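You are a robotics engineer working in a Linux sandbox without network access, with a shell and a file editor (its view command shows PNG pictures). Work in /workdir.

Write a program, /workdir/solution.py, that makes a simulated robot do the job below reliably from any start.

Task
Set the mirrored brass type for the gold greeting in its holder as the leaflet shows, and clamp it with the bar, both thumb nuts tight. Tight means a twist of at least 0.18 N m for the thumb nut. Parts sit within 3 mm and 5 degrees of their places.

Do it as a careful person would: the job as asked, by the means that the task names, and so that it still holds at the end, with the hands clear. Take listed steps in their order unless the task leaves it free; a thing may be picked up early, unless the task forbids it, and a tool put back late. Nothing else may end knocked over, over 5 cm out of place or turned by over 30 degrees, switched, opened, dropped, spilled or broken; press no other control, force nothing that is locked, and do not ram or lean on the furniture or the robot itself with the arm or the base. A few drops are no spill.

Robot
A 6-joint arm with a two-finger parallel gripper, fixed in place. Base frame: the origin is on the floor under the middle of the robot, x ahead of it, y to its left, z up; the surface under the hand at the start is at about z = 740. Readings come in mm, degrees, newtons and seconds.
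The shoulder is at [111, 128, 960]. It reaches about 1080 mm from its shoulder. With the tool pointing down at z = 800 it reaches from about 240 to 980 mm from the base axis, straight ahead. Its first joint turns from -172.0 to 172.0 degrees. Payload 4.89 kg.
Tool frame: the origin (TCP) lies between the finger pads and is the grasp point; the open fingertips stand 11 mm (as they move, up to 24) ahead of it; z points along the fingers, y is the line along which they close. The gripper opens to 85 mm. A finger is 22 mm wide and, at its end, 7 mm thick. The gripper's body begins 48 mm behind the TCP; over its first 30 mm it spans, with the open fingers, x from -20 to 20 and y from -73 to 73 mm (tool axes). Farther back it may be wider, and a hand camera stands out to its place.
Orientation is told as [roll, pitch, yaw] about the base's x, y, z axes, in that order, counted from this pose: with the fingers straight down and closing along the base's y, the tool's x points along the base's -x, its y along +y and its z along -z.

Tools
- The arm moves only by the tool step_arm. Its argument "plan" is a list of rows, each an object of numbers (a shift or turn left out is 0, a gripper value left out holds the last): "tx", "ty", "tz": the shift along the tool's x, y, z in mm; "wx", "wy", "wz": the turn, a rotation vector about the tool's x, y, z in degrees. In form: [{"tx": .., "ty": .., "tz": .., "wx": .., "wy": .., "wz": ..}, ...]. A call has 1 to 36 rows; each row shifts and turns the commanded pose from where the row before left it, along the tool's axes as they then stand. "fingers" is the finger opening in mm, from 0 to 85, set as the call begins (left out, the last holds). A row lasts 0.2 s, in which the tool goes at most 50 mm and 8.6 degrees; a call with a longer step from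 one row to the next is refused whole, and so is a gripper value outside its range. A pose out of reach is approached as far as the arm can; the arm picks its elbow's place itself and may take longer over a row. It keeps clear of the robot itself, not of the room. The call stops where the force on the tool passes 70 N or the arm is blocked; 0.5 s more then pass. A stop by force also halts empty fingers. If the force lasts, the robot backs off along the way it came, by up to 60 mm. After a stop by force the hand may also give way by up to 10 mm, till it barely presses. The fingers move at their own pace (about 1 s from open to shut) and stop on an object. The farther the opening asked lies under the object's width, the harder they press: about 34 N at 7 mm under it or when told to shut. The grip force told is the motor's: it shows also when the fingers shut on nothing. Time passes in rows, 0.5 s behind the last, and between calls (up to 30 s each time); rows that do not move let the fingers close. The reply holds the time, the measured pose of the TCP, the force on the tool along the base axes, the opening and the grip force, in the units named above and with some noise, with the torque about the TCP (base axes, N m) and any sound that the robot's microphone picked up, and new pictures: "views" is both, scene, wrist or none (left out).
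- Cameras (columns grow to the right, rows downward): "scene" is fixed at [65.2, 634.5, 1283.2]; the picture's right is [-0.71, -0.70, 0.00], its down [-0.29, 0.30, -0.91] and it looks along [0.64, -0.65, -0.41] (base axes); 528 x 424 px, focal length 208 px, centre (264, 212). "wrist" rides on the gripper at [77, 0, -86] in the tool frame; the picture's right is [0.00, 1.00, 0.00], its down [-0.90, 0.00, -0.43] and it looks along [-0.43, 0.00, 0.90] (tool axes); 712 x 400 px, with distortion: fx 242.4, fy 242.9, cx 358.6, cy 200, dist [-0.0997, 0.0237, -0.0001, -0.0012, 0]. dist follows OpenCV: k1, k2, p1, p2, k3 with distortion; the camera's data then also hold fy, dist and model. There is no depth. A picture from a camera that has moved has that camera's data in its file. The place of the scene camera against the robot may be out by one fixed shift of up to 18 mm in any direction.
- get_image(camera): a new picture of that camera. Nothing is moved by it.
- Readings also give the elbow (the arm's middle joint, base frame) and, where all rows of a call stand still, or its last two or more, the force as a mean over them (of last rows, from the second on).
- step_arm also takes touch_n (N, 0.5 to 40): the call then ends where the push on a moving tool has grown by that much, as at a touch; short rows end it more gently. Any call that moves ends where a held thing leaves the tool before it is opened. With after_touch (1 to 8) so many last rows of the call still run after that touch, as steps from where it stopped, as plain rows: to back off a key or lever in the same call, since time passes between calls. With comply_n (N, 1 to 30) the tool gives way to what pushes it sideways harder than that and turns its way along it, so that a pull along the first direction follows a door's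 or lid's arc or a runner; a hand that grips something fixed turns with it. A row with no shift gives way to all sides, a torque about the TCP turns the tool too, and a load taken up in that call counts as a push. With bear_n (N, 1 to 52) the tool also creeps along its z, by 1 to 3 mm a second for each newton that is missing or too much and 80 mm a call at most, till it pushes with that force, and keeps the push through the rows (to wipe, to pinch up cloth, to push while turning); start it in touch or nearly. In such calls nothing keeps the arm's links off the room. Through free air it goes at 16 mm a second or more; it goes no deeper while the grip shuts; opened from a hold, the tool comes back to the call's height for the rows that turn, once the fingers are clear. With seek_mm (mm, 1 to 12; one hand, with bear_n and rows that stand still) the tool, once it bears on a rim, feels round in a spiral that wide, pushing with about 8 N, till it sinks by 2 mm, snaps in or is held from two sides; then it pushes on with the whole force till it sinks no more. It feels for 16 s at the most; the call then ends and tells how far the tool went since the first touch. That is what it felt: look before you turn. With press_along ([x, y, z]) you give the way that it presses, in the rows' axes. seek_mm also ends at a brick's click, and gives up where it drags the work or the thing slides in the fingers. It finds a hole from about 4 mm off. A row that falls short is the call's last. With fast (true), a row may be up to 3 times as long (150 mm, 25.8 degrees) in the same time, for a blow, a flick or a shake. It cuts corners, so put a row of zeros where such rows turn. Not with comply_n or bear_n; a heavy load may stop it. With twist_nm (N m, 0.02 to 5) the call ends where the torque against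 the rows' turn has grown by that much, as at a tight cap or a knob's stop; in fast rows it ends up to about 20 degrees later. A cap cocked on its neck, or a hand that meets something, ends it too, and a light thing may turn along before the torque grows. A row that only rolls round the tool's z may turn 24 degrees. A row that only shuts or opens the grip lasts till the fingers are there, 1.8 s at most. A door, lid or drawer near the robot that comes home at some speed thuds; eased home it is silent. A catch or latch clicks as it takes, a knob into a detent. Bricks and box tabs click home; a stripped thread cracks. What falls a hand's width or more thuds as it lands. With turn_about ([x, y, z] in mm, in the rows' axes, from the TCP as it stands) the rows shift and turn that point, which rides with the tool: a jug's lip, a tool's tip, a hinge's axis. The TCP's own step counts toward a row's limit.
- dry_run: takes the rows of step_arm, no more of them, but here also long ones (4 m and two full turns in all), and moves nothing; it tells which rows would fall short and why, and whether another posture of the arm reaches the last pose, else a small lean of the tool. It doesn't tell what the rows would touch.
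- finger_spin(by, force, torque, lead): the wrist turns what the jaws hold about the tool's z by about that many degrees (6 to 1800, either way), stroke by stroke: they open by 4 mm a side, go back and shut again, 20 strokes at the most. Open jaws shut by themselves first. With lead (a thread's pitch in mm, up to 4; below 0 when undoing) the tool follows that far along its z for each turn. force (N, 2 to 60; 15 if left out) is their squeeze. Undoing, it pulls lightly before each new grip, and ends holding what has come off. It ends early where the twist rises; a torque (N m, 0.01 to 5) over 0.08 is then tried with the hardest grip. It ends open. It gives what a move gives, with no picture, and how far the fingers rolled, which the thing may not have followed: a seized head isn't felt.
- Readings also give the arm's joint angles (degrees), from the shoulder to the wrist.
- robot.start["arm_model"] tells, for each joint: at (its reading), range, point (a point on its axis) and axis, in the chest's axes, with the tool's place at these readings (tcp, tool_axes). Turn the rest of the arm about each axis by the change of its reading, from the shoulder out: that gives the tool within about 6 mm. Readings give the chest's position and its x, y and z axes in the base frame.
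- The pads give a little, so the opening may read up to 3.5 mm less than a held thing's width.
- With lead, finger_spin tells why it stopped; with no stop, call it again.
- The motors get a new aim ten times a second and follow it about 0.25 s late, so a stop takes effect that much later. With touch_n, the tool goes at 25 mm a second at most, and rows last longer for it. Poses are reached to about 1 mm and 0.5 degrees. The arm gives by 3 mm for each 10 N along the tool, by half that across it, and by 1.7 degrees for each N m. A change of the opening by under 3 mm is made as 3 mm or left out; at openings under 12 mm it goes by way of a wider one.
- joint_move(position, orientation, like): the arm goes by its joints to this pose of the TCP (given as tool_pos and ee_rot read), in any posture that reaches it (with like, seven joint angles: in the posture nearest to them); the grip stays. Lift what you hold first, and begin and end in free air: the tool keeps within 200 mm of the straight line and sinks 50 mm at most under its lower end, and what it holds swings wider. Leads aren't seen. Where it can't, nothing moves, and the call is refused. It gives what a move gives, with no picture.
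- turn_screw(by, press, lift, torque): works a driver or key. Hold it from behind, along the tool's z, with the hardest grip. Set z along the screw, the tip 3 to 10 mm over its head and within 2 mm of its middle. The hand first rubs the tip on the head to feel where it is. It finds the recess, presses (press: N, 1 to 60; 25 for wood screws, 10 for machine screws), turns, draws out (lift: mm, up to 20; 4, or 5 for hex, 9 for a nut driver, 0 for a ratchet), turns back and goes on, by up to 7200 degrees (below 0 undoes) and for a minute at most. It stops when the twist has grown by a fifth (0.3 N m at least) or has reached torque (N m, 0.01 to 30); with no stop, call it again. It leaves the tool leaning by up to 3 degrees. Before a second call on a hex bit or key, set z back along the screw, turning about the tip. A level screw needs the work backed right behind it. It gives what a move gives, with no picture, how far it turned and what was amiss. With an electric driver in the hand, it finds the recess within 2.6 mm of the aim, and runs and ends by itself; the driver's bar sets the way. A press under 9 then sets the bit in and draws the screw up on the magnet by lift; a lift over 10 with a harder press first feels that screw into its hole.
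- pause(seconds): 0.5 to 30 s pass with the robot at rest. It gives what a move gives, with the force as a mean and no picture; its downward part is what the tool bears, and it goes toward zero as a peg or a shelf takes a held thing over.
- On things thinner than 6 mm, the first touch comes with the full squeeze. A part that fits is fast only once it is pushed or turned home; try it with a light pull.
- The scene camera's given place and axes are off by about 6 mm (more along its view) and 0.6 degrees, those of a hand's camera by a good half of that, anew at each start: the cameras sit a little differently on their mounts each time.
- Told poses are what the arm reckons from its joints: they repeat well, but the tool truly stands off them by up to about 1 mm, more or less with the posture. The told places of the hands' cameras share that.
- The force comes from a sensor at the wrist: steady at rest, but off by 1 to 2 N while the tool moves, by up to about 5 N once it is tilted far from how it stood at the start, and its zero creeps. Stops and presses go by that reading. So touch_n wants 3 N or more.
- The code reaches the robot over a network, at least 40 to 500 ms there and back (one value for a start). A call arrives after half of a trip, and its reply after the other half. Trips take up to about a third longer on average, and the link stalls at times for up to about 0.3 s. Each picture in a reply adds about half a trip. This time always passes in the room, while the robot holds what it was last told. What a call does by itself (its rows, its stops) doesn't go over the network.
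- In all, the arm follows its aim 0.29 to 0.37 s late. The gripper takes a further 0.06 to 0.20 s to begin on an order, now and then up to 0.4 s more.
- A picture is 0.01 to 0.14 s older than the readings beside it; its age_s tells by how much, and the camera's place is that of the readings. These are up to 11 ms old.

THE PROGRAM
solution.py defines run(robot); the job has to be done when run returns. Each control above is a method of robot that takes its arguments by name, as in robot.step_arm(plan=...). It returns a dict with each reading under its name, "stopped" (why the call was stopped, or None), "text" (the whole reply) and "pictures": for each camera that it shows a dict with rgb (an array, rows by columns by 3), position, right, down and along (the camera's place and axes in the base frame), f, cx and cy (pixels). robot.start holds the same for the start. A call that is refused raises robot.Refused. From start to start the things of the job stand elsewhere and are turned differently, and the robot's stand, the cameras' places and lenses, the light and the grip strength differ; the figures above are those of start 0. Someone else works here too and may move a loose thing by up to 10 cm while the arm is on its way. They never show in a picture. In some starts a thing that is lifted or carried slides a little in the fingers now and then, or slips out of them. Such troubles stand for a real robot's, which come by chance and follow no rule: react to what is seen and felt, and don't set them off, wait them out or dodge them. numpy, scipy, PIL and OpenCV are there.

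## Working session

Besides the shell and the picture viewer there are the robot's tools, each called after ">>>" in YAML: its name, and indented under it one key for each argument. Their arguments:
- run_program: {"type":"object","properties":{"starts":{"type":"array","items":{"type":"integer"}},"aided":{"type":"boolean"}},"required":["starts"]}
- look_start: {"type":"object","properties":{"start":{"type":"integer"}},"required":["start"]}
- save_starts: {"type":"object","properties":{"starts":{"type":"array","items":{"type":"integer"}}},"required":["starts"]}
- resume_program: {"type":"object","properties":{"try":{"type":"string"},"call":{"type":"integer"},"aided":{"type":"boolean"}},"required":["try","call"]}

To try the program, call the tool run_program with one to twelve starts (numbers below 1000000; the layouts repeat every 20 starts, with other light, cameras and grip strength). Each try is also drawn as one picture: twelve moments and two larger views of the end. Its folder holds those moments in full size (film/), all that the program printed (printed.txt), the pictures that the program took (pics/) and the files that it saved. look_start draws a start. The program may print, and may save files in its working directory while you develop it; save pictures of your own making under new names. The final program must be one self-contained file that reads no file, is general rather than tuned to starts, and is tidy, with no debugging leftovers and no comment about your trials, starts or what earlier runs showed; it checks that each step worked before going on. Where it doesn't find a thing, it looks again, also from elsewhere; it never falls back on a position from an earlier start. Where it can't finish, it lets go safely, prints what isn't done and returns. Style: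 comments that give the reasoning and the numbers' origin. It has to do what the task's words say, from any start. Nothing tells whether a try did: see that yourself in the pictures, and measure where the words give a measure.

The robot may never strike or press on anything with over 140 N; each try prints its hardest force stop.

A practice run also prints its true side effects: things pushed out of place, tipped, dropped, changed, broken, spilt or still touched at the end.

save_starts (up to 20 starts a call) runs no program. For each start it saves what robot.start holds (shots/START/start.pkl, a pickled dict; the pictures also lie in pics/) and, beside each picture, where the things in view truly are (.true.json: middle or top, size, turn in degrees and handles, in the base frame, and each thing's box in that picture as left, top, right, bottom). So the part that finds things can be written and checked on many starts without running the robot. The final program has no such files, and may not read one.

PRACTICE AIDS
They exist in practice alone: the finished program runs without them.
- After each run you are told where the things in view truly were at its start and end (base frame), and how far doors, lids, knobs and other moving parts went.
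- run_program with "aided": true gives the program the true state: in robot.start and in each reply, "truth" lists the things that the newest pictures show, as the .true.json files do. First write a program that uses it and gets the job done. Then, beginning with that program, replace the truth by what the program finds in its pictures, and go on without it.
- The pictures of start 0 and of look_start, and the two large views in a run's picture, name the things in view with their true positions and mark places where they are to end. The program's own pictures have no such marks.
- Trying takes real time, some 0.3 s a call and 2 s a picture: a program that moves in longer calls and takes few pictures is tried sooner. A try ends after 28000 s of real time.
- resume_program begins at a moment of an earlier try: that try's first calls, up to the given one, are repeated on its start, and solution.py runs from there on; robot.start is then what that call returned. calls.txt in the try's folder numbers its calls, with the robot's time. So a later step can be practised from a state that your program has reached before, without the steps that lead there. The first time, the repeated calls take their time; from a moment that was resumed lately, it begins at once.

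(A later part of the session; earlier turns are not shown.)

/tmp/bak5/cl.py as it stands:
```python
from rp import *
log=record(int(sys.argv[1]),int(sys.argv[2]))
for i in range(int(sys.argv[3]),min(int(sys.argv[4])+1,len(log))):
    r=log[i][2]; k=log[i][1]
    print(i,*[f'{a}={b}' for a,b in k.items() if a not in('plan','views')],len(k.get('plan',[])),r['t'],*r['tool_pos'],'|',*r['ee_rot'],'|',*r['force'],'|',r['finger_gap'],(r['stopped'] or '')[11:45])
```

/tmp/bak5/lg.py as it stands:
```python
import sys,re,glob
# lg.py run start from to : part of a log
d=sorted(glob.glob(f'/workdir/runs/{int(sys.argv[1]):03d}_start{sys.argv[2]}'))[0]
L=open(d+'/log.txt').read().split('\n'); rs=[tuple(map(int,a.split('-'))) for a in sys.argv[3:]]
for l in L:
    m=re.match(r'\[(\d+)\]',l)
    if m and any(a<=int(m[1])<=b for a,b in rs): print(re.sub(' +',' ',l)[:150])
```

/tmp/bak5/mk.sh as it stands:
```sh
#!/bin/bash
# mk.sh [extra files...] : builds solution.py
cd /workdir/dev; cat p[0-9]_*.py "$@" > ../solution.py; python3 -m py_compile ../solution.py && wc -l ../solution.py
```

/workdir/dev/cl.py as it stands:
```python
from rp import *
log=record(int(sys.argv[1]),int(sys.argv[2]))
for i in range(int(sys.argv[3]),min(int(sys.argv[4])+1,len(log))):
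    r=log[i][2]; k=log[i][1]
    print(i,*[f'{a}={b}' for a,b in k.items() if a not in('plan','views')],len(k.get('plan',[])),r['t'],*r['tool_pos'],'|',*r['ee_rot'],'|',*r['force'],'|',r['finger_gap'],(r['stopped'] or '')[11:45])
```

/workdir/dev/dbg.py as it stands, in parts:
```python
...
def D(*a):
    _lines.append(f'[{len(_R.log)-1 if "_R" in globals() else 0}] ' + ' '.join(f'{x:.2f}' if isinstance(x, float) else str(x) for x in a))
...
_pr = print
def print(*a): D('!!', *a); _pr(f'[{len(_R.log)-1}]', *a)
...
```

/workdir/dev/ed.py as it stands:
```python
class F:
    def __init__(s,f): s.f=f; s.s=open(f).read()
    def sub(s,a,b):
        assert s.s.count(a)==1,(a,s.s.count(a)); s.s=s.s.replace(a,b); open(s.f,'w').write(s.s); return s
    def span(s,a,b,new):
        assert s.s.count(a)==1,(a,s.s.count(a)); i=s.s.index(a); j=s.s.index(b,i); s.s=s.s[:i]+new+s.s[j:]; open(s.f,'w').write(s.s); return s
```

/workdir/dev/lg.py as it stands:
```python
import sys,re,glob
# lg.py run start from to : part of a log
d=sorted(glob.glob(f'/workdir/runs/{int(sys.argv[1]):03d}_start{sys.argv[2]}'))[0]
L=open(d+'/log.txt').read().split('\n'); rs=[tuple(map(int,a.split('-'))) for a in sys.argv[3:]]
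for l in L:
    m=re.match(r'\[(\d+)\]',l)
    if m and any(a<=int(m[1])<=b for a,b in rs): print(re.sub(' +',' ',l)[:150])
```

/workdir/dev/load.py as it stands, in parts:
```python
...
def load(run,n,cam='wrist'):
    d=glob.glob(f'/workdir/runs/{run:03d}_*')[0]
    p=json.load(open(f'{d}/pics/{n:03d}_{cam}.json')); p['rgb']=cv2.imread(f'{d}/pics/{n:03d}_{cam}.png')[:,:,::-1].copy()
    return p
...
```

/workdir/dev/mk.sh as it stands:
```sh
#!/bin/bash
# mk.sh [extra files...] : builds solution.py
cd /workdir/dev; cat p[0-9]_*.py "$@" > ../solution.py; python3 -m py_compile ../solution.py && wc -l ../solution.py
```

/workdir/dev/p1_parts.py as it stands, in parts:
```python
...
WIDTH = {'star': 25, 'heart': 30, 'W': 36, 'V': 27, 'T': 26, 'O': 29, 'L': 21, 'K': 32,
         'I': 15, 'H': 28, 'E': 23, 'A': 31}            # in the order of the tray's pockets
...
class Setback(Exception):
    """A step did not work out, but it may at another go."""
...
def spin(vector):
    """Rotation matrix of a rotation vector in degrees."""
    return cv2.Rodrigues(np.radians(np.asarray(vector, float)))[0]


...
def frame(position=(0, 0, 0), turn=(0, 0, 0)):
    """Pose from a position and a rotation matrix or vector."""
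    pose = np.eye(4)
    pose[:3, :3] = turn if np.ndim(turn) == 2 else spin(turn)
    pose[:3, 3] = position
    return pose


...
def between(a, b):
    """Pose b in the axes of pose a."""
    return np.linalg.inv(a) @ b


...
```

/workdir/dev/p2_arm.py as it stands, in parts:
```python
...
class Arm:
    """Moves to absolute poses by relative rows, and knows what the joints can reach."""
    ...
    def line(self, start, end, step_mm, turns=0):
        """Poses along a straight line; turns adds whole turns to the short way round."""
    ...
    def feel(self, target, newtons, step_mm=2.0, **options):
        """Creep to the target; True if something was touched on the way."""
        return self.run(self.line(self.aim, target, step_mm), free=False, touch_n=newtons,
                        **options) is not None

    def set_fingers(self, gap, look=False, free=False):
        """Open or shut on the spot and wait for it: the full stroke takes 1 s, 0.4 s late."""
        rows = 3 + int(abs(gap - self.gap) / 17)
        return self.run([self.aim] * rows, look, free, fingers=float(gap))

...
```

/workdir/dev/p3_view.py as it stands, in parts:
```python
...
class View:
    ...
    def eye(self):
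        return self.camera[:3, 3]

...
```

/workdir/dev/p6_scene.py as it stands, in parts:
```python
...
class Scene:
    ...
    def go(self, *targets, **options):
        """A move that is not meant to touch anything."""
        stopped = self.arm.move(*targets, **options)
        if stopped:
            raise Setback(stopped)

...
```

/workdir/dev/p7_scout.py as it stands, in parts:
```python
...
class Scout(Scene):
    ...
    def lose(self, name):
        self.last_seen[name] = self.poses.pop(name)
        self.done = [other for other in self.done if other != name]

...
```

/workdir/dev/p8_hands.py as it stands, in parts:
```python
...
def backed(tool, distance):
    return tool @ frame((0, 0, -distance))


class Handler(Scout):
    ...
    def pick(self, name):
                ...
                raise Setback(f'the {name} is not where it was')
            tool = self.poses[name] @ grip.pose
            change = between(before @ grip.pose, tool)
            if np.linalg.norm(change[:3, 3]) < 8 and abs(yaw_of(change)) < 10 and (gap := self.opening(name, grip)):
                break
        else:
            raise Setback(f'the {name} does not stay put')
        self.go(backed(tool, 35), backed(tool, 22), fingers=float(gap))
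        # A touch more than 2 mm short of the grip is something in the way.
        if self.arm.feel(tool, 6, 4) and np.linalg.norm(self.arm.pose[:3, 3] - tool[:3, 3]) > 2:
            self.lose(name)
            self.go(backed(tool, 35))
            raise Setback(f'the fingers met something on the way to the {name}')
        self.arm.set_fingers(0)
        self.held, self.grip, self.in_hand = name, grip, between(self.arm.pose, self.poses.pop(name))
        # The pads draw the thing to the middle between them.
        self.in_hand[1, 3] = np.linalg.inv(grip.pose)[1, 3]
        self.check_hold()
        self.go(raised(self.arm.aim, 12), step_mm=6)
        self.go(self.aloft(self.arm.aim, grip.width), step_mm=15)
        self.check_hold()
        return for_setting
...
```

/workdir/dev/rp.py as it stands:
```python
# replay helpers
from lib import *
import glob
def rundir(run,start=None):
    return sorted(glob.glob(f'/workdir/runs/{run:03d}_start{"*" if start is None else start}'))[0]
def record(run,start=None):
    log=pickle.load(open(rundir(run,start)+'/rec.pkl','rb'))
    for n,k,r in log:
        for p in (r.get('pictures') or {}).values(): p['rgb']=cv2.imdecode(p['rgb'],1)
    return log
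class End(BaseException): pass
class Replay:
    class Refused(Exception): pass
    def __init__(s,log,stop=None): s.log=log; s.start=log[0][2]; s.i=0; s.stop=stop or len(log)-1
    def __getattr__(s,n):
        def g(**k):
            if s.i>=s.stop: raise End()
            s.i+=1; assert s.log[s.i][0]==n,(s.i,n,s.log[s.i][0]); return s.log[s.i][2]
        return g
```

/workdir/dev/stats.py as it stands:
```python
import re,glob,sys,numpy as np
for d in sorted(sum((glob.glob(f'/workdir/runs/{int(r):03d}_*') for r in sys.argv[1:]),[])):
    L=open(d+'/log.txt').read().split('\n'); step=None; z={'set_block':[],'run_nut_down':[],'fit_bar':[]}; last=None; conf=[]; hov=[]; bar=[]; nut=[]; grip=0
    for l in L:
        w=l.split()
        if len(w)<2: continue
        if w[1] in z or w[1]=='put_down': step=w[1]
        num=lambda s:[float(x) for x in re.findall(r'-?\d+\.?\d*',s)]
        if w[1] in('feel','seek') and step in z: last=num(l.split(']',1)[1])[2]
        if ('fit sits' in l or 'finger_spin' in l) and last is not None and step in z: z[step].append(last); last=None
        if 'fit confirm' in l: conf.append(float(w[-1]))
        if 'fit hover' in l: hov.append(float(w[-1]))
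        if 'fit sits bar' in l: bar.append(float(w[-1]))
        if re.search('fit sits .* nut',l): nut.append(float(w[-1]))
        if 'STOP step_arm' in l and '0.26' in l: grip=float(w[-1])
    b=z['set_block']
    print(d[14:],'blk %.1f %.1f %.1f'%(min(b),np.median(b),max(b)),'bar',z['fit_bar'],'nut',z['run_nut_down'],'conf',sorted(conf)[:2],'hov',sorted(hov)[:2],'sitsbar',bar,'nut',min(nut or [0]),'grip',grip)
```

```bash
cd /workdir/dev && python3 stats.py 37 | cut -c1-150; python3 lg.py 37 102 163-182; python3 cl.py 37 102 165 174; python3 lg.py 37 100 22-32;  python3 lg.py 37 107 90-136 | grep -v -e spot -e 'fit examine'
```

```text
037_start100 blk -0.1 0.5 1.1 bar [18.0] nut [7.0] conf [0.68, 0.69] hov [0.67, 0.69] sitsbar [0.92, 0.74] nut 0.78 grip 43.3
037_start101 blk -0.4 0.2 0.5 bar [18.5] nut [7.2] conf [0.68, 0.72] hov [0.72, 0.78] sitsbar [0.95, 0.75] nut 0.82 grip 31.1
037_start102 blk -0.8 -0.4 0.2 bar [17.3] nut [5.1, 5.6] conf [0.7, 0.74] hov [0.7, 0.73] sitsbar [0.86, 0.78] nut 0.79 grip 29.0
037_start103 blk -0.5 -0.1 0.6 bar [18.4] nut [] conf [0.72, 0.72] hov [0.73, 0.73] sitsbar [0.86, 0.74] nut 0.78 grip 34.2
037_start104 blk -0.6 0.1 1.3 bar [18.8] nut [5.9] conf [0.75, 0.75] hov [0.17, 0.73] sitsbar [0.91, 0.61] nut 0.83 grip 41.9
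037_start105 blk -0.9 -0.2 2.3 bar [18.9] nut [] conf [0.53, 0.69] hov [0.81, 0.81] sitsbar [0.83, 0.79] nut 0.77 grip 41.4
037_start106 blk -0.7 0.2 2.3 bar [19.3] nut [5.3, 5.7] conf [0.64, 0.66] hov [0.8, 0.82] sitsbar [0.85, 0.71] nut 0.82 grip 25.2
037_start107 blk -0.2 0.1 0.6 bar [18.4] nut [6.2] conf [0.6, 0.67] hov [0.74, 0.74] sitsbar [0.95, 0.9] nut 0.84 grip 30.1
037_start108 blk -1.0 -0.5 0.0 bar [17.1] nut [6.0] conf [0.72, 0.74] hov [0.85, 0.85] sitsbar [0.91, 0.8] nut 0.84 grip 19.3
037_start3 blk -0.3 0.2 3.5 bar [18.5] nut [] conf [0.7, 0.71] hov [0.75, 0.78] sitsbar [0.94, 0.77] nut 0.82 grip 19.9
[164] fit sits heart [ 1.2 0. 0.1 0. 0. -0.2] 0.95
[164] review t 492.30
[166] fit_bar bar t 503.60
[166] grip [-20. 0. 29.4] lean 0.00 31.00 True at [866.2 207.9 759. ]
[167] fit confirm bar [0.1 0.1 0. 0. 0. 0.1] 0.93
[170] !! Setback: the bar is not in the fingers
[170] recover t 514.90
[172] STOP step_arm stopped in row 3: the held thing left the tool; the commanded pose is -0.02 23.60
[172] !! Setback: stopped in row 3: the held thing left the tool; the commanded pose is now the measured one
[172] recover t 517.20
[174] search bar t 519.70
[175] examine bar [865.9 208.3 764. ] t 522.00
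[178] find_pose [866.6 207.6 758.1] tilt 0.96 yaw -134.88 share 0.95 vote 0.8920902
[178] fit examine ['bar'] [-0. -0. 0. -0. -0. 0.] 0.94
[178] review t 534.50
[180] fit_bar bar t 546.60
[180] grip [20. 0. 29.4] lean 0.00 31.00 True at [866.6 207.7 759. ]
[181] fit confirm bar [ 0.1 0. -0. 0. -0. 0.1] 0.94
165 13 496.1 687.2 306.5 893.5 | -0.2 -0.2 -15.4 | -0.8 -0.8 -0.8 | 35.5 
166 24 503.6 676.1 308.9 893.3 | -0.1 0.2 164.6 | -0.3 -0.5 -0.8 | 35.5 
167 fingers=31.0 16 508.8 851.6 194.1 840.2 | -0.2 -0.1 44.7 | -0.1 -0.9 -1.0 | 31.6 
168 fingers=31.0 4 510.6 851.8 193.9 812.1 | -0.2 -0.1 44.8 | -0.7 -0.8 -0.2 | 31.6 
169 touch_n=6 6 512.6 851.7 193.9 790.0 | -0.2 -0.1 44.8 | -0.8 -0.3 0.0 | 31.6 
170 fingers=0.0 4 514.9 851.7 194.3 791.9 | -0.2 -0.1 44.8 | -0.9 0.0 2.9 | 0.0 
171 2 516.1 851.7 194.3 791.9 | -0.2 -0.1 44.8 | -0.8 0.1 2.9 | 0.0 
172 4 517.2 851.5 194.2 816.8 | -0.3 -0.2 44.8 | -0.6 -0.7 -0.6 | 0.0 row 3: the held thing left the too
173 2 518.4 851.6 194.2 816.8 | -0.2 -0.1 44.8 | -0.2 -0.5 -0.9 | 0.0 
174 2 519.7 851.8 194.1 827.1 | -0.3 -0.1 44.8 | -0.9 -0.2 -1.9 | 0.0 
[26] fit hover star [-0.6 0. -2.6 -0. 2.1 0.2] 0.80
[26] put_down t 108.80
[26] spot [ 725.9 -169.7 740. ]
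[29] feel True [-116.5 -368.7 -10.9] yaw 163.18 F [-0.8 0. -1.7] M [-0.1 -1. 0.1] gap 28.10
[31] !! Setback: the star sat askew in the fingers
[31] recover t 123.10
[90] feel False [-0.9 -0.6 11.4] yaw 0.25 F [ 0.3 0.2 -2. ] M [-0.3 0.4 0.2] gap 28.00
[91] feel True [ 0.3 0. 11.5] yaw 0.15 F [-0.9 -0.1 -2.6] M [0.5 0.3 0.1] gap 28.00
[92] feel True [ 0.2 -0.2 0.4] yaw 0.25 F [ 0.3 -0.1 -2. ] M [0.3 0.4 0.2] gap 28.00
[94] fit sits H [-0. -0.4 -0.6 0. 0. 0.2] 1.00
[94] set_block L 0 t 296.10
[94] grip [14.8 -0. 24. ] lean 0.00 44.00 False at [719.4 -12.9 750.5]
[95] fit confirm L [-0.4 0.2 0.3 -0.1 0.3 0.1] 0.85
[100] STOP step_arm stopped in row 5: the held thing left the tool; the commanded pose is 0.00 11.10
[100] !! Setback: stopped in row 5: the held thing left the tool; the commanded pose is now the measured one
[100] recover t 311.80
[102] search L t 314.20
[103] examine L [737.3 -14.5 758. ] t 316.60
[106] find_pose [723. -10.9 750.5] tilt 89.43 yaw -127.86 share 0.81 vote 0.9101858
[106] review t 328.30
[108] set_block L 1 t 342.40
[108] grip [14.5 -0. 16. ] lean 0.00 48.00 False at [723. -10.9 750.5]
[109] fit confirm L [-0.2 -0. -0.2 -0.4 -0. 0.1] 0.85
[114] STOP step_arm stopped in row 5: the held thing left the tool; the commanded pose is -0.02 6.10
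[114] !! Setback: stopped in row 5: the held thing left the tool; the commanded pose is now the measured one
[114] recover t 361.00
[116] search L t 363.40
[117] examine L [724.2 -9.9 758. ] t 367.20
[120] find_pose [713.7 -1.4 750.2] tilt 83.78 yaw 150.68 share 0.59 vote 0.9175206
[120] review t 379.10
[122] set_block L 2 t 394.20
[122] grip [14.8 -0. 24. ] lean 0.00 44.00 False at [713. -0.8 750.5]
[123] fit confirm L [-0.1 0.4 -0.2 0.2 0. 0.2] 0.60
[128] put_down t 410.60
[131] feel True [-407.3 -95.9 -1.6] yaw -150.44 F [ 0.4 -0.7 0.1] M [1. 0.2 0.1] gap 28.00
[133] search L t 426.00
[134] examine L [ 343.3 -540.8 758. ] t 428.70
```

```bash
cd /workdir/dev && python3 - <<'EOF'
import pickle,glob,re,numpy as np
S=[];G=[]
for d in sorted(glob.glob('/workdir/runs/03[5-7]_*')):
    L=pickle.load(open(d+'/rec.pkl','rb'))
    out=[];bar=[]
    for i in range(2,len(L)-1):
        n,k,r=L[i]
        if k.get('touch_n')==6 and L[i+1][1].get('fingers')==0 and 'fingers' in L[i-1][1]:
            cmd=sum(x['tz'] for x in k['plan']); moved=np.linalg.norm(np.subtract(r['tool_pos'],L[i-1][2]['tool_pos']))
            # planned: hover picture pose is 50 back
            c0=sum(x['tz'] for x in L[i-1][1]['plan'])
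            tot=L[i-2][2]['tool_pos'][2]-r['tool_pos'][2]
            if abs(r['ee_rot'][0])+abs(r['ee_rot'][1])<3:
                out.append(round(c0+cmd-tot,1))
                if L[i-1][1]['fingers']==31: bar.append((out[-1],round(L[i+1][2]['tool_pos'][2],1),L[i+1][2]['finger_gap']))
    print(d[14:],'short: med %.1f max %.1f min %.1f'%(np.median(out),max(out),min(out)),bar)
EOF
```

```text
035_start10 short: med -0.1 max 0.4 min -0.9 [(-0.1, 788.5, 14.8)]
035_start11 short: med 0.0 max 0.4 min -0.8 [(-0.0, 788.6, 14.8)]
035_start12 short: med 0.1 max 0.5 min -0.2 [(-0.0, 788.8, 14.8)]
035_start13 short: med -0.1 max 0.9 min -0.8 [(0.9, 788.9, 14.8)]
035_start14 short: med 0.1 max 0.7 min -0.3 [(0.1, 788.5, 14.8)]
035_start15 short: med -0.2 max 0.7 min -0.7 [(0.1, 788.3, 14.8)]
036_start1 short: med 0.2 max 0.7 min -0.4 [(-0.4, 788.1, 14.8)]
036_start16 short: med 0.0 max 0.9 min -0.5 [(-0.2, 788.2, 14.8)]
036_start17 short: med -0.1 max 0.2 min -0.5 [(-0.1, 788.6, 14.7)]
036_start18 short: med -0.1 max 0.8 min -0.5 [(0.0, 788.1, 14.8)]
036_start19 short: med -0.1 max 0.4 min -0.7 [(0.0, 788.9, 14.8)]
036_start3 short: med 0.0 max 0.9 min -0.6 []
036_start4 short: med -0.2 max 0.9 min -1.1 [(-0.6, 788.2, 14.8)]
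036_start5 short: med 0.1 max 0.8 min -0.8 [(-0.1, 788.6, 14.7)]
037_start100 short: med -0.1 max 1.0 min -0.6 [(0.9, 789.1, 14.8)]
037_start101 short: med 0.1 max 0.6 min -0.7 [(0.2, 789.1, 14.8)]
037_start102 short: med 0.2 max 0.5 min -0.5 [(0.4, 791.9, 0.0), (-0.3, 788.2, 14.8)]
037_start103 short: med 0.2 max 0.9 min -0.3 [(-0.3, 788.7, 14.8)]
037_start104 short: med -0.3 max 0.3 min -1.1 [(-0.3, 788.4, 14.8)]
037_start105 short: med -0.2 max 0.7 min -0.9 [(0.0, 788.4, 14.7)]
037_start106 short: med -0.2 max 0.3 min -0.9 [(-0.6, 787.7, 14.8)]
037_start107 short: med 0.1 max 0.4 min -0.8 [(-0.1, 788.6, 14.8)]
037_start108 short: med -0.1 max 2.2 min -0.6 [(0.4, 789.1, 14.8)]
037_start3 short: med 0.0 max 0.7 min -0.9 [(-0.7, 788.2, 14.8)]
```

```bash
cd /workdir/dev && python3 - <<'EOF'
from ed import F
F('p8_hands.py').span("        # A touch more than 2 mm short of the grip","        self.arm.set_fingers(0)","""        touched = self.arm.feel(tool, 6, 4)
        short = between(self.arm.pose, tool)[2, 3]
        if touched and short > 2:
            self.lose(name)
            self.go(backed(tool, 35))
            raise Setback(f'the fingers met something on the way to the {name}')
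        # The arm lands within a millimetre or so, which a shallow grip cannot spare.
        if not touched and short > 0.8:
            self.arm.feel(backed(self.arm.aim, -short), 6, 1)
""")
EOF
cat > inject.py <<'EOF'


# ---- DEV ONLY: the hand drops what it carries, to practise recovery ----
_rng = None; _drops = {}
_ar2 = Arm.run
def _drop_run(s, poses, look=False, free=True, **o):
    global _rng
    if _rng is None: _rng = np.random.default_rng(int(np.asarray(_R.start['pictures']['wrist']['rgb']).sum()))
    n = _J.held
    if n and not o and len(poses) >= 6 and _sy._getframe(3).f_code.co_name == 'travel' and _drops.get(n, 0) < 2 and _rng.random() < (0.3 if n in WIDTH else 0.45):
        _drops[n] = _drops.get(n, 0) + 1
        cut = int(len(poses) * _rng.random() ** 0.6 * 0.97)
        if cut and (r := _ar2(s, poses[:cut], False, False)): return r
        D('   DROP', n, s.pose[:3, 3])
        jolt = spin(_rng.normal(0, 3, 3) * (1, 1, 0.5))
        nxt = [frame(p[:3, 3], (jolt if i == 1 else np.eye(3)) @ p[:3, :3]) for i, p in enumerate((poses[cut:cut + 3] + poses[-1:] * 3)[:3])]
        nxt = [p for a, b in zip([s.aim] + nxt, nxt) for p in s.line(a, b, 45)]
        _ar2(s, nxt, False, False, fingers=float(s.gap + 5))
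        s.set_fingers(0)
        return 'dropped'
    return _ar2(s, poses, look, free, **o)
Arm.run = _drop_run
_pr0 = _pr
def print(*a):
    D('!!', *a)
    if 'dropped' not in a[0] and 'left the tool' not in a[0]: _pr(f'[{len(_R.log)-1}]', *a, sum(_drops.values()) if 'Setback' not in a[0] else '')
EOF
./mk.sh dbg.py inject.py
```

```text
2075 ../solution.py
```

>>> run_program:
  starts: [209,210,211,212,213,214]

```text
start 209: the program ran to its end; ended at 1184 s after 290 calls; force stops 0; side effects: none; picture: runs/038_start209/film.png
truly, at the start (base frame, mm): type holder middle [677.0, 328.0, 760.0], turned -122.0 degrees; brass star block middle [472.0, 455.0, 763.0], turned -47.0 degrees; letter w block middle [389.0, 543.0, 763.0], turned -47.0 degrees; letter i block middle [591.0, 568.0, 763.0], turned -47.0 degrees; letter t block middle [531.0, 511.0, 763.0], turned -47.0 degrees; letter h block middle [550.0, 611.0, 763.0], turned -47.0 degrees; letter l block middle [449.0, 599.0, 763.0], turned -47.0 degrees; letter o block middle [490.0, 555.0, 763.0], turned -47.0 degrees; letter v block middle [348.0, 586.0, 763.0], turned -47.0 degrees; letter e block middle [509.0, 655.0, 763.0], turned -47.0 degrees; brass heart block middle [431.0, 499.0, 763.0], turned -47.0 degrees; clamp bar middle [838.0, 230.0, 764.0], turned 52.0 degrees; thumb nut middle [824.0, 296.0, 752.0], turned 92.0 degrees
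truly, at the end (base frame, mm): type holder middle [677.0, 328.0, 760.0], turned -122.0 degrees; brass star block middle [686.0, 385.0, 768.0], turned 58.0 degrees; letter w block middle [670.0, 359.0, 768.0], turned 58.0 degrees; letter i block middle [657.0, 337.0, 768.0], turned 58.0 degrees; letter t block middle [646.0, 320.0, 768.0], turned 58.0 degrees; letter h block middle [632.0, 297.0, 768.0], turned 58.0 degrees; letter l block middle [725.0, 363.0, 768.0], turned 58.0 degrees; letter o block middle [712.0, 342.0, 768.0], turned 58.0 degrees; letter v block middle [698.0, 318.0, 768.0], turned 58.0 degrees; letter e block middle [684.0, 297.0, 768.0], turned 58.0 degrees; brass heart block middle [670.0, 274.0, 768.0], turned 58.0 degrees; clamp bar middle [678.0, 327.0, 765.0], turned 58.0 degrees; thumb nut middle [733.0, 417.0, 776.0], turned 128.0 degrees; thumb nut middle [622.0, 239.0, 776.0], turned -114.0 degrees; clamp board middle [862.0, 212.0, 749.0], turned -38.0 degrees; leaflet middle [871.0, 572.0, 873.0], turned -45.0 degrees
[290] The type is set and clamped, both nuts tight. 2

start 210: the program ran to its end; ended at 1194 s after 322 calls; force stops 0; side effects: none; picture: runs/038_start210/film.png
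truly, at the start (base frame, mm): type holder middle [317.0, 619.0, 760.0], turned -45.0 degrees; brass star block middle [106.0, 521.0, 763.0], turned 0.0 degrees; letter w block middle [-14.0, 521.0, 763.0], turned 0.0 degrees; letter i block middle [105.0, 685.0, 763.0], turned 0.0 degrees; letter t block middle [105.0, 603.0, 763.0], turned 0.0 degrees; letter h block middle [45.0, 685.0, 763.0], turned 0.0 degrees; letter l block middle [-15.0, 603.0, 763.0], turned 0.0 degrees; letter o block middle [45.0, 603.0, 763.0], turned 0.0 degrees; letter v block middle [-74.0, 521.0, 763.0], turned 0.0 degrees; letter e block middle [-15.0, 685.0, 763.0], turned 0.0 degrees; brass heart block middle [46.0, 521.0, 763.0], turned 0.0 degrees; clamp bar middle [519.0, 608.0, 764.0], turned 88.0 degrees; thumb nut middle [555.0, 596.0, 755.0], turned 4.0 degrees; thumb nut middle [613.0, 605.0, 755.0], turned 35.0 degrees; clamp board middle [549.0, 607.0, 749.0], turned -2.0 degrees
truly, at the end (base frame, mm): type holder middle [317.0, 619.0, 760.0], turned -45.0 degrees; brass star block middle [263.0, 641.0, 768.0], turned 135.0 degrees; letter w block middle [285.0, 619.0, 768.0], turned 135.0 degrees; letter i block middle [303.0, 601.0, 768.0], turned 135.0 degrees; letter t block middle [317.0, 587.0, 768.0], turned 135.0 degrees; letter h block middle [337.0, 568.0, 768.0], turned 135.0 degrees; letter l block middle [293.0, 674.0, 768.0], turned 135.0 degrees; letter o block middle [311.0, 656.0, 768.0], turned 135.0 degrees; letter v block middle [331.0, 636.0, 768.0], turned 135.0 degrees; letter e block middle [349.0, 619.0, 768.0], turned 135.0 degrees; brass heart block middle [367.0, 600.0, 768.0], turned 135.0 degrees; clamp bar middle [318.0, 619.0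, 765.0], turned 135.0 degrees; thumb nut middle [242.0, 693.0, 776.0], turned 89.0 degrees; thumb nut middle [391.0, 545.0, 776.0], turned -71.0 degrees; leaflet middle [308.0, 867.0, 873.0], turned -1.0 degrees; clamp board middle [549.0, 607.0, 749.0], turned -2.0 degrees
[322] The type is set and clamped, both nuts tight. 3

start 211: the program ran to its end; ended at 1713 s after 524 calls; force stops 0; side effects: none; picture: runs/038_start211/film.png
truly, at the start (base frame, mm): type holder middle [618.0, -278.0, 760.0], turned -3.0 degrees; brass star block middle [516.0, -137.0, 763.0], turned -86.0 degrees; letter w block middle [507.0, -17.0, 763.0], turned -86.0 degrees; letter i block middle [680.0, -125.0, 763.0], turned -86.0 degrees; letter t block middle [598.0, -131.0, 763.0], turned -86.0 degrees; letter h block middle [675.0, -65.0, 763.0], turned -86.0 degrees; letter l block middle [589.0, -11.0, 763.0], turned -86.0 degrees; letter o block middle [594.0, -71.0, 763.0], turned -86.0 degrees; letter v block middle [503.0, 42.0, 763.0], turned -86.0 degrees; letter e block middle [671.0, -5.0, 763.0], turned -86.0 degrees; brass heart block middle [512.0, -77.0, 763.0], turned -86.0 degrees; clamp bar middle [605.0, -519.0, 764.0], turned -8.0 degrees; thumb nut middle [710.0, -633.0, 755.0], turned -15.0 degrees; thumb nut middle [634.0, -484.0, 755.0], turned -14.0 degrees; clamp board middle [601.0, -548.0, 749.0], turned -98.0 degrees
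truly, at the end (base frame, mm): type holder middle [618.0, -278.0, 760.0], turned -4.0 degrees; brass star block middle [563.0, -297.0, 768.0], turned 176.0 degrees; letter w block middle [594.0, -299.0, 768.0], turned 177.0 degrees; letter i block middle [619.0, -300.0, 768.0], turned 176.0 degrees; letter t block middle [640.0, -302.0, 768.0], turned 176.0 degrees; letter h block middle [667.0, -303.0, 768.0], turned 176.0 degrees; letter l block middle [564.0, -253.0, 768.0], turned 177.0 degrees; letter o block middle [589.0, -254.0, 768.0], turned 177.0 degrees; letter v block middle [617.0, -256.0, 768.0], turned 177.0 degrees; letter e block middle [642.0, -257.0, 768.0], turned 176.0 degrees; brass heart block middle [668.0, -259.0, 768.0], turned 176.0 degrees; clamp bar middle [617.0, -277.0, 765.0], turned -4.0 degrees; thumb nut middle [723.0, -285.0, 776.0], turned -40.0 degrees; thumb nut middle [513.0, -272.0, 776.0], turned 23.0 degrees; leaflet middle [874.0, -334.0, 873.0], turned -90.0 degrees; type board middle [591.0, -41.0, 746.0], turned -86.0 degrees
[425] Setback: the second nut went down past the start of the thread 
[430] Setback: the second nut has to be turned over 
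[524] The type is set and clamped, both nuts tight. 8

start 212: the program ran to its end; ended at 1288 s after 385 calls; force stops 0; side effects: none; picture: runs/038_start212/film.png
truly, at the start (base frame, mm): type holder middle [553.0, -430.0, 760.0], turned 163.0 degrees; brass star block middle [515.0, -205.0, 763.0], turned -97.0 degrees; letter w block middle [529.0, -86.0, 763.0], turned -97.0 degrees; letter i block middle [678.0, -224.0, 763.0], turned -97.0 degrees; letter t block middle [597.0, -214.0, 763.0], turned -97.0 degrees; letter h block middle [685.0, -164.0, 763.0], turned -97.0 degrees; letter l block middle [611.0, -95.0, 763.0], turned -97.0 degrees; letter o block middle [604.0, -155.0, 763.0], turned -97.0 degrees; letter v block middle [536.0, -26.0, 763.0], turned -97.0 degrees; letter e block middle [692.0, -104.0, 763.0], turned -97.0 degrees; brass heart block middle [522.0, -145.0, 763.0], turned -97.0 degrees; clamp bar middle [606.0, -617.0, 764.0], turned -3.0 degrees; thumb nut middle [697.0, -661.0, 755.0], turned -47.0 degrees; thumb nut middle [654.0, -563.0, 751.0], turned -169.0 degrees; type board middle [607.0, -125.0, 746.0], turned -97.0 degrees; letter k block middle [618.0, -35.0, 763.0], turned -97.0 degrees
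truly, at the end (base frame, mm): type holder middle [553.0, -430.0, 760.0], turned 163.0 degrees; brass star block middle [495.0, -435.0, 768.0], turned 163.0 degrees; letter w block middle [524.0, -444.0, 768.0], turned 163.0 degrees; letter i block middle [549.0, -452.0, 768.0], turned 163.0 degrees; letter t block middle [568.0, -458.0, 768.0], turned 163.0 degrees; letter h block middle [594.0, -466.0, 768.0], turned 163.0 degrees; letter l block middle [507.0, -392.0, 768.0], turned 163.0 degrees; letter o block middle [531.0, -399.0, 768.0], turned 163.0 degrees; letter v block middle [557.0, -408.0, 768.0], turned 163.0 degrees; letter e block middle [581.0, -415.0, 768.0], turned 162.0 degrees; brass heart block middle [607.0, -423.0, 768.0], turned 162.0 degrees; clamp bar middle [554.0, -429.0, 765.0], turned -17.0 degrees; thumb nut middle [453.0, -398.0, 776.0], turned -43.0 degrees; thumb nut middle [653.0, -461.0, 776.0], turned 102.0 degrees; clamp board middle [605.0, -647.0, 749.0], turned -93.0 degrees; leaflet middle [868.0, -429.0, 873.0], turned -92.0 degrees
[385] The type is set and clamped, both nuts tight. 5

start 213: the program ran to its end; ended at 802 s after 268 calls; force stops 0; side effects: ft nut0 on the floor; picture: runs/038_start213/film.png
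truly, at the start (base frame, mm): type holder middle [608.0, 310.0, 760.0], turned -40.0 degrees; brass star block middle [455.0, 420.0, 763.0], turned -41.0 degrees; letter w block middle [365.0, 499.0, 763.0], turned -41.0 degrees; letter i block middle [563.0, 544.0, 763.0], turned -41.0 degrees; letter t block middle [509.0, 482.0, 763.0], turned -41.0 degrees; letter h block middle [518.0, 583.0, 763.0], turned -41.0 degrees; letter l block middle [419.0, 561.0, 763.0], turned -41.0 degrees; letter o block middle [464.0, 521.0, 763.0], turned -41.0 degrees; letter v block middle [320.0, 538.0, 763.0], turned -41.0 degrees; letter e block middle [473.0, 623.0, 763.0], turned -41.0 degrees; brass heart block middle [410.0, 460.0, 763.0], turned -41.0 degrees; clamp bar middle [800.0, 196.0, 764.0], turned 45.0 degrees; thumb nut middle [824.0, 295.0, 752.0], turned 146.0 degrees; thumb nut middle [849.0, 337.0, 746.0], turned 145.0 degrees; clamp board middle [821.0, 175.0, 749.0], turned -45.0 degrees
truly, at the end (base frame, mm): type holder middle [608.0, 310.0, 760.0], turned -40.0 degrees; brass star block middle [553.0, 327.0, 768.0], turned 140.0 degrees; letter w block middle [576.0, 307.0, 768.0], turned 140.0 degrees; letter i block middle [596.0, 291.0, 768.0], turned 140.0 degrees; letter t block middle [611.0, 277.0, 768.0], turned 140.0 degrees; letter h block middle [632.0, 260.0, 768.0], turned 140.0 degrees; letter l block middle [580.0, 362.0, 768.0], turned 140.0 degrees; letter o block middle [599.0, 346.0, 768.0], turned 140.0 degrees; letter v block middle [621.0, 328.0, 768.0], turned 140.0 degrees; letter e block middle [640.0, 312.0, 768.0], turned 140.0 degrees; brass heart block middle [660.0, 295.0, 768.0], turned 139.0 degrees; clamp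 bar middle [608.0, 309.0, 765.0], turned -40.0 degrees; thumb nut middle [849.0, 337.0, 746.0], turned 145.0 degrees
[237] Setback: the first nut went down past the start of the thread 
[242] Setback: the first nut has to be turned over 
[267] Cannot go on: the first nut was not found 3
[268] Not done: first nut not in place, second nut not in place, first nut not tight, second nut not tight 3

start 214: the program ran to its end; ended at 697 s after 219 calls; force stops 0; side effects: none; picture: runs/038_start214/film.png
truly, at the start (base frame, mm): type holder middle [557.0, -287.0, 760.0], turned -2.0 degrees; brass star block middle [514.0, -149.0, 763.0], turned -81.0 degrees; letter w block middle [495.0, -30.0, 763.0], turned -81.0 degrees; letter i block middle [676.0, -123.0, 763.0], turned -81.0 degrees; letter t block middle [595.0, -136.0, 763.0], turned -81.0 degrees; letter h block middle [667.0, -64.0, 763.0], turned -81.0 degrees; letter l block middle [576.0, -17.0, 763.0], turned -81.0 degrees; letter o block middle [586.0, -77.0, 763.0], turned -81.0 degrees; letter v block middle [486.0, 29.0, 763.0], turned -81.0 degrees; letter e block middle [657.0, -4.0, 763.0], turned -81.0 degrees; brass heart block middle [505.0, -90.0, 763.0], turned -81.0 degrees; clamp bar middle [625.0, -565.0, 764.0], turned -5.0 degrees; thumb nut middle [551.0, -658.0, 755.0], turned 179.0 degrees; thumb nut middle [706.0, -529.0, 755.0], turned -130.0 degrees; clamp board middle [622.0, -594.0, 749.0], turned -95.0 degrees
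truly, at the end (base frame, mm): type holder middle [557.0, -287.0, 760.0], turned -2.0 degrees; letter w block middle [581.0, -266.0, 768.0], turned -2.0 degrees; letter i block middle [555.0, -265.0, 768.0], turned -2.0 degrees; letter t block middle [535.0, -265.0, 768.0], turned -2.0 degrees; letter h block middle [507.0, -263.0, 768.0], turned -2.0 degrees; letter l block middle [605.0, -263.0, 800.0], turned 43.0 degrees; letter o block middle [586.0, -77.0, 763.0], turned -81.0 degrees; letter v block middle [486.0, 29.0, 763.0], turned -81.0 degrees; letter e block middle [657.0, -4.0, 763.0], turned -81.0 degrees; brass heart block middle [505.0, -90.0, 763.0], turned -81.0 degrees; clamp bar middle [625.0, -565.0, 764.0], turned -5.0 degrees; orange t-shirt middle [521.0, 368.0, 776.0], its own corners (two of the hem, then the upper outer ends) [[525.0, 289.0, 745.0], [517.0, 361.0, 745.0], [619.0, 418.0, 745.0], [444.0, 313.0, 745.0]], the middle of its top edge [543.0, 452.0, 749.0], 20% lying open; garment tub middle [530.0, 365.0, 782.0], turned 0.0 degrees; letter a block middle [648.0, 55.0, 763.0], turned -81.0 degrees; letter k block middle [567.0, 42.0, 763.0], turned -81.0 degrees; type board middle [581.0, -47.0, 746.0], turned -81.0 degrees
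[218] Cannot go on: the star was not found 4
[219] Not done: star not in place, W not in place, I not in place, T not in place, H not in place, L not in place, O not in place, V not in place, E not in place, heart not in place, bar not in place, first nut not in place, second nut not in place, first nut not tight, second nut not tight 4
```

```bash
cd /workdir; ls; ls dev; wc -l dev/p*.py; cat dev/mk.sh; cat dev/inject.py; cat dev/dbg.py
```

```text
__pycache__
dev
pics
runs
shots
solution.py
start0
GL.pkl
bak
base.py
cal7.pkl
cl.py
cont.py
dbg.py
dbgdraw.py
dims.py
dims2.py
ed.py
ex1.py
ex10.py
ex11.py
ex12.py
ex13.py
ex14.py
ex15.py
ex16.py
ex17.py
ex18.py
ex2.py
ex3.py
ex4.py
ex5.py
ex6.py
ex7.py
ex8.py
ex9.py
gly.py
gly2.py
gly3.py
holder7.pkl
inject.py
key.txt
lg.py
lib.py
load.py
mk.sh
mont.py
p1_parts.py
p2_arm.py
p3_view.py
p4_fit.py
p5_find.py
p6_scene.py
p7_scout.py
p8_hands.py
p9_job.py
pic.py
r.py
res.py
rp.py
st.py
st2.py
state_23_1_107.pkl
state_23_3_220.pkl
state_23_3_234.pkl
state_23_5_176.pkl
state_23_9_177.pkl
state_28_3_228.pkl
state_32_3_36.pkl
stats.py
sv.py
t1.py
t2.py
t3.py
t4.py
t5.py
t6.py
v1.py
v10.py
v11.py
v12.py
v2.py
v3.py
v4.py
v5.py
v6.py
v7.py
v8.py
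v9.py
x6.npy
  154 dev/p1_parts.py
  202 dev/p2_arm.py
   65 dev/p3_view.py
  238 dev/p4_fit.py
  268 dev/p5_find.py
  111 dev/p6_scene.py
  318 dev/p7_scout.py
  267 dev/p8_hands.py
  338 dev/p9_job.py
    7 dev/pic.py
 1968 total
#!/bin/bash
# mk.sh [extra files...] : builds solution.py
cd /workdir/dev; cat p[0-9]_*.py "$@" > ../solution.py; python3 -m py_compile ../solution.py && wc -l ../solution.py


# ---- DEV ONLY: the hand drops what it carries, to practise recovery ----
_rng = None; _drops = {}
_ar2 = Arm.run
def _drop_run(s, poses, look=False, free=True, **o):
    global _rng
    if _rng is None: _rng = np.random.default_rng(int(np.asarray(_R.start['pictures']['wrist']['rgb']).sum()))
    n = _J.held
    if n and not o and len(poses) >= 6 and _sy._getframe(3).f_code.co_name == 'travel' and _drops.get(n, 0) < 2 and _rng.random() < (0.3 if n in WIDTH else 0.45):
        _drops[n] = _drops.get(n, 0) + 1
        cut = int(len(poses) * _rng.random() ** 0.6 * 0.97)
        if cut and (r := _ar2(s, poses[:cut], False, False)): return r
        D('   DROP', n, s.pose[:3, 3])
        jolt = spin(_rng.normal(0, 3, 3) * (1, 1, 0.5))
        nxt = [frame(p[:3, 3], (jolt if i == 1 else np.eye(3)) @ p[:3, :3]) for i, p in enumerate((poses[cut:cut + 3] + poses[-1:] * 3)[:3])]
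        nxt = [p for a, b in zip([s.aim] + nxt, nxt) for p in s.line(a, b, 45)]
        _ar2(s, nxt, False, False, fingers=float(s.gap + 5))
        s.set_fingers(0)
        return 'dropped'
    return _ar2(s, poses, look, free, **o)
Arm.run = _drop_run
_pr0 = _pr
def print(*a):
    D('!!', *a)
    if 'dropped' not in a[0] and 'left the tool' not in a[0]: _pr(f'[{len(_R.log)-1}]', *a, sum(_drops.values()) if 'Setback' not in a[0] else '')


# ---- DEV ONLY ----
import pickle as _pk, time as _tm, sys as _sy, traceback as _tb
np.set_printoptions(precision=1, suppress=True, linewidth=200)
class _Rec:
    def __init__(s, robot):
        s.r = robot; s.start = robot.start; s.Refused = robot.Refused; s.log = [('start', {}, s._lite(robot.start))]
    def _lite(s, r):
        r = dict(r)
        if r.get('pictures'):
            r['pictures'] = {k: dict(p, rgb=cv2.imencode('.png', np.asarray(p['rgb']))[1]) for k, p in r['pictures'].items()}
        return r
    def __getattr__(s, n):
        f = getattr(s.r, n)
        def g(**k):
            r = f(**k); s.log.append((n, k, s._lite(r)))
            if r.get('stopped') and 'as much as was asked' not in r['stopped'] or n == 'finger_spin' or 'twist_nm' in k: D('   STOP', n, (r['stopped'] or '')[:70], r.get('fingers rolled', ''), k.get('twist_nm', ''), r['moment'][2], r['gripper_force'])
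            if r.get('sound') or r.get('sounds'): D('   SOUND', r.get('sound') or r.get('sounds'))
            return r
        return g
_run = _run0 = run
_lines = []
def D(*a):
    _lines.append(f'[{len(_R.log)-1 if "_R" in globals() else 0}] ' + ' '.join(f'{x:.2f}' if isinstance(x, float) else str(x) for x in a))
def _p6(p): return np.r_[p[:3, 3], spin_vector(p[:3, :3])]
_fit, _bf = fit, best_fit
def fit(shape, pose, views, slack, *a, **k):
    r = _fit(shape, pose, views, slack, *a, **k); who = _sy._getframe(1).f_code.co_name
    if who == '<genexpr>': who = _sy._getframe(2).f_code.co_name
    if who not in ('find_glyphs', 'find_pose', '<listcomp>', 'best_fit'):
        D('   fit', who, [n for n in SHAPES if SHAPES[n] is shape], _p6(between(pose, r[0])), r[1])
    return r
def best_fit(shape, poses, *a, **k):
    r = _bf(shape, poses, *a, **k); f = _sy._getframe(1); who = f.f_code.co_name
    if who not in ('find_pose', '<listcomp>') and not (who == 'sits' and f.f_back.f_code.co_name == 'review' and r[1] > 0.8 and np.linalg.norm(between(poses[0], r[0])[:3, 3]) < 1.6) and not (who == 'follow_holder' and r[1] > 0.7 and apart(poses[0], r[0]) < 1) and not (who == 'hover' and 'sunk' in f.f_locals and r[1] < f.f_locals['share'] + 0.08 and 'believed' in f.f_locals and poses[0] is not f.f_locals['believed']):
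        D('   fit', who, f.f_locals.get('name', ''), _p6(between(f.f_locals['believed'] if who == 'hover' else poses[0], r[0])), r[1])
    return r
_fp = find_pose
def find_pose(*a):
    r = _fp(*a); D('   find_pose', r[0][:3, 3], 'tilt', tilt_of(r[0]), 'yaw', yaw_of(r[0]), 'share', r[1], 'vote', r[2]); return r
def _wrap(cls, n):
    f = getattr(cls, n)
    def g(s, *a, **k):
        if n not in ('choose_grip', 'free_spot'): D(n, *[x for x in a if isinstance(x, (str, int)) or np.shape(x) == (3,) and isinstance(x, np.ndarray)], 't', float(s.arm.reply['t']))
        r = f(s, *a, **k)
        if n == 'choose_grip': D('  grip', _p6(r[0].pose)[:3], 'lean', lean_of(s.poses[a[0]] @ r[0].pose), r[1], r[2], 'at', s.poses[a[0]][:3, 3])
        if n == 'free_spot': D('  spot', r)
        return r
    setattr(cls, n, g)
for _n in ('set_block', 'fit_bar', 'run_nut_down', 'tighten_nut', 'search', 'examine', 'put_down', 'recover', 'review', 'slide_out', 'choose_grip', 'free_spot'): _wrap(Job, _n)
_ji = Job.__init__
def _init(s, r):
    global _J; _J = s; _ji(s, r)
Job.__init__ = _init
_ar = Arm.run
def _arun(s, poses, look=False, free=True, **o):
    r = _ar(s, poses, look, free, **o)
    if ('touch_n' in o or 'bear_n' in o) and _J.held:
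        p = _J.on_holder(); n = _J.held
        D('   seek' if 'bear_n' in o else '   feel', bool(r), p[:3, 3] - PLACES[n][:3, 3], 'yaw', yaw_of(p), 'F', s.force @ _J.poses['holder'][:3, :3], 'M', np.round(np.array(s.reply['moment']) @ _J.poses['holder'][:3, :3] * 10, 1), 'gap', float(s.gap))
    return r
Arm.run = _arun
_pr = print
def print(*a): D('!!', *a); _pr(f'[{len(_R.log)-1}]', *a)
def run(robot):
    global _R
    _R = _Rec(robot)
    try: _run(_R)
    except Exception: _pr(_tb.format_exc()[-900:]); D(_tb.format_exc())
    finally:
        _pk.dump(_R.log, open('rec.pkl', 'wb')); open('log.txt', 'w').write('\n'.join(_lines) + '\n')
_ST = {}
_ns = Job.next_step
def _next(s, attempt):
    def vw(v): d = dict(v.__dict__); d['tones'] = dict(d['tones'].__dict__); return d
    if not _ST: _ST['views'] = [vw(v) for v in s.survey_views]; _ST['start'] = {k: v for k, v in s.arm.robot.start.items() if k != 'pictures'}
    _ST[len(_R.log) - 1] = copy.deepcopy(dict(poses=s.poses, last_seen=s.last_seen, done=s.done, held=s.held, in_hand=s.in_hand, bench=s.bench, tight=s.tight, screwed=s.screwed,
        mount=s.arm.mount, aim=s.arm.aim, doubt=s.arm.doubt, grip=s.grip and dict(s.grip.__dict__)))
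    return _ns(s, attempt)
Job.next_step = _next
_run1 = run
def run(robot):
    try: _run1(robot)
    finally:
        for v in _ST.get('views', []):
            v['image'] = v['image'].astype(np.uint8); v['tones'] = {'bench': v['tones']['bench'].astype(np.float32)}
        _pk.dump(_ST, open('states.pkl', 'wb'))
```

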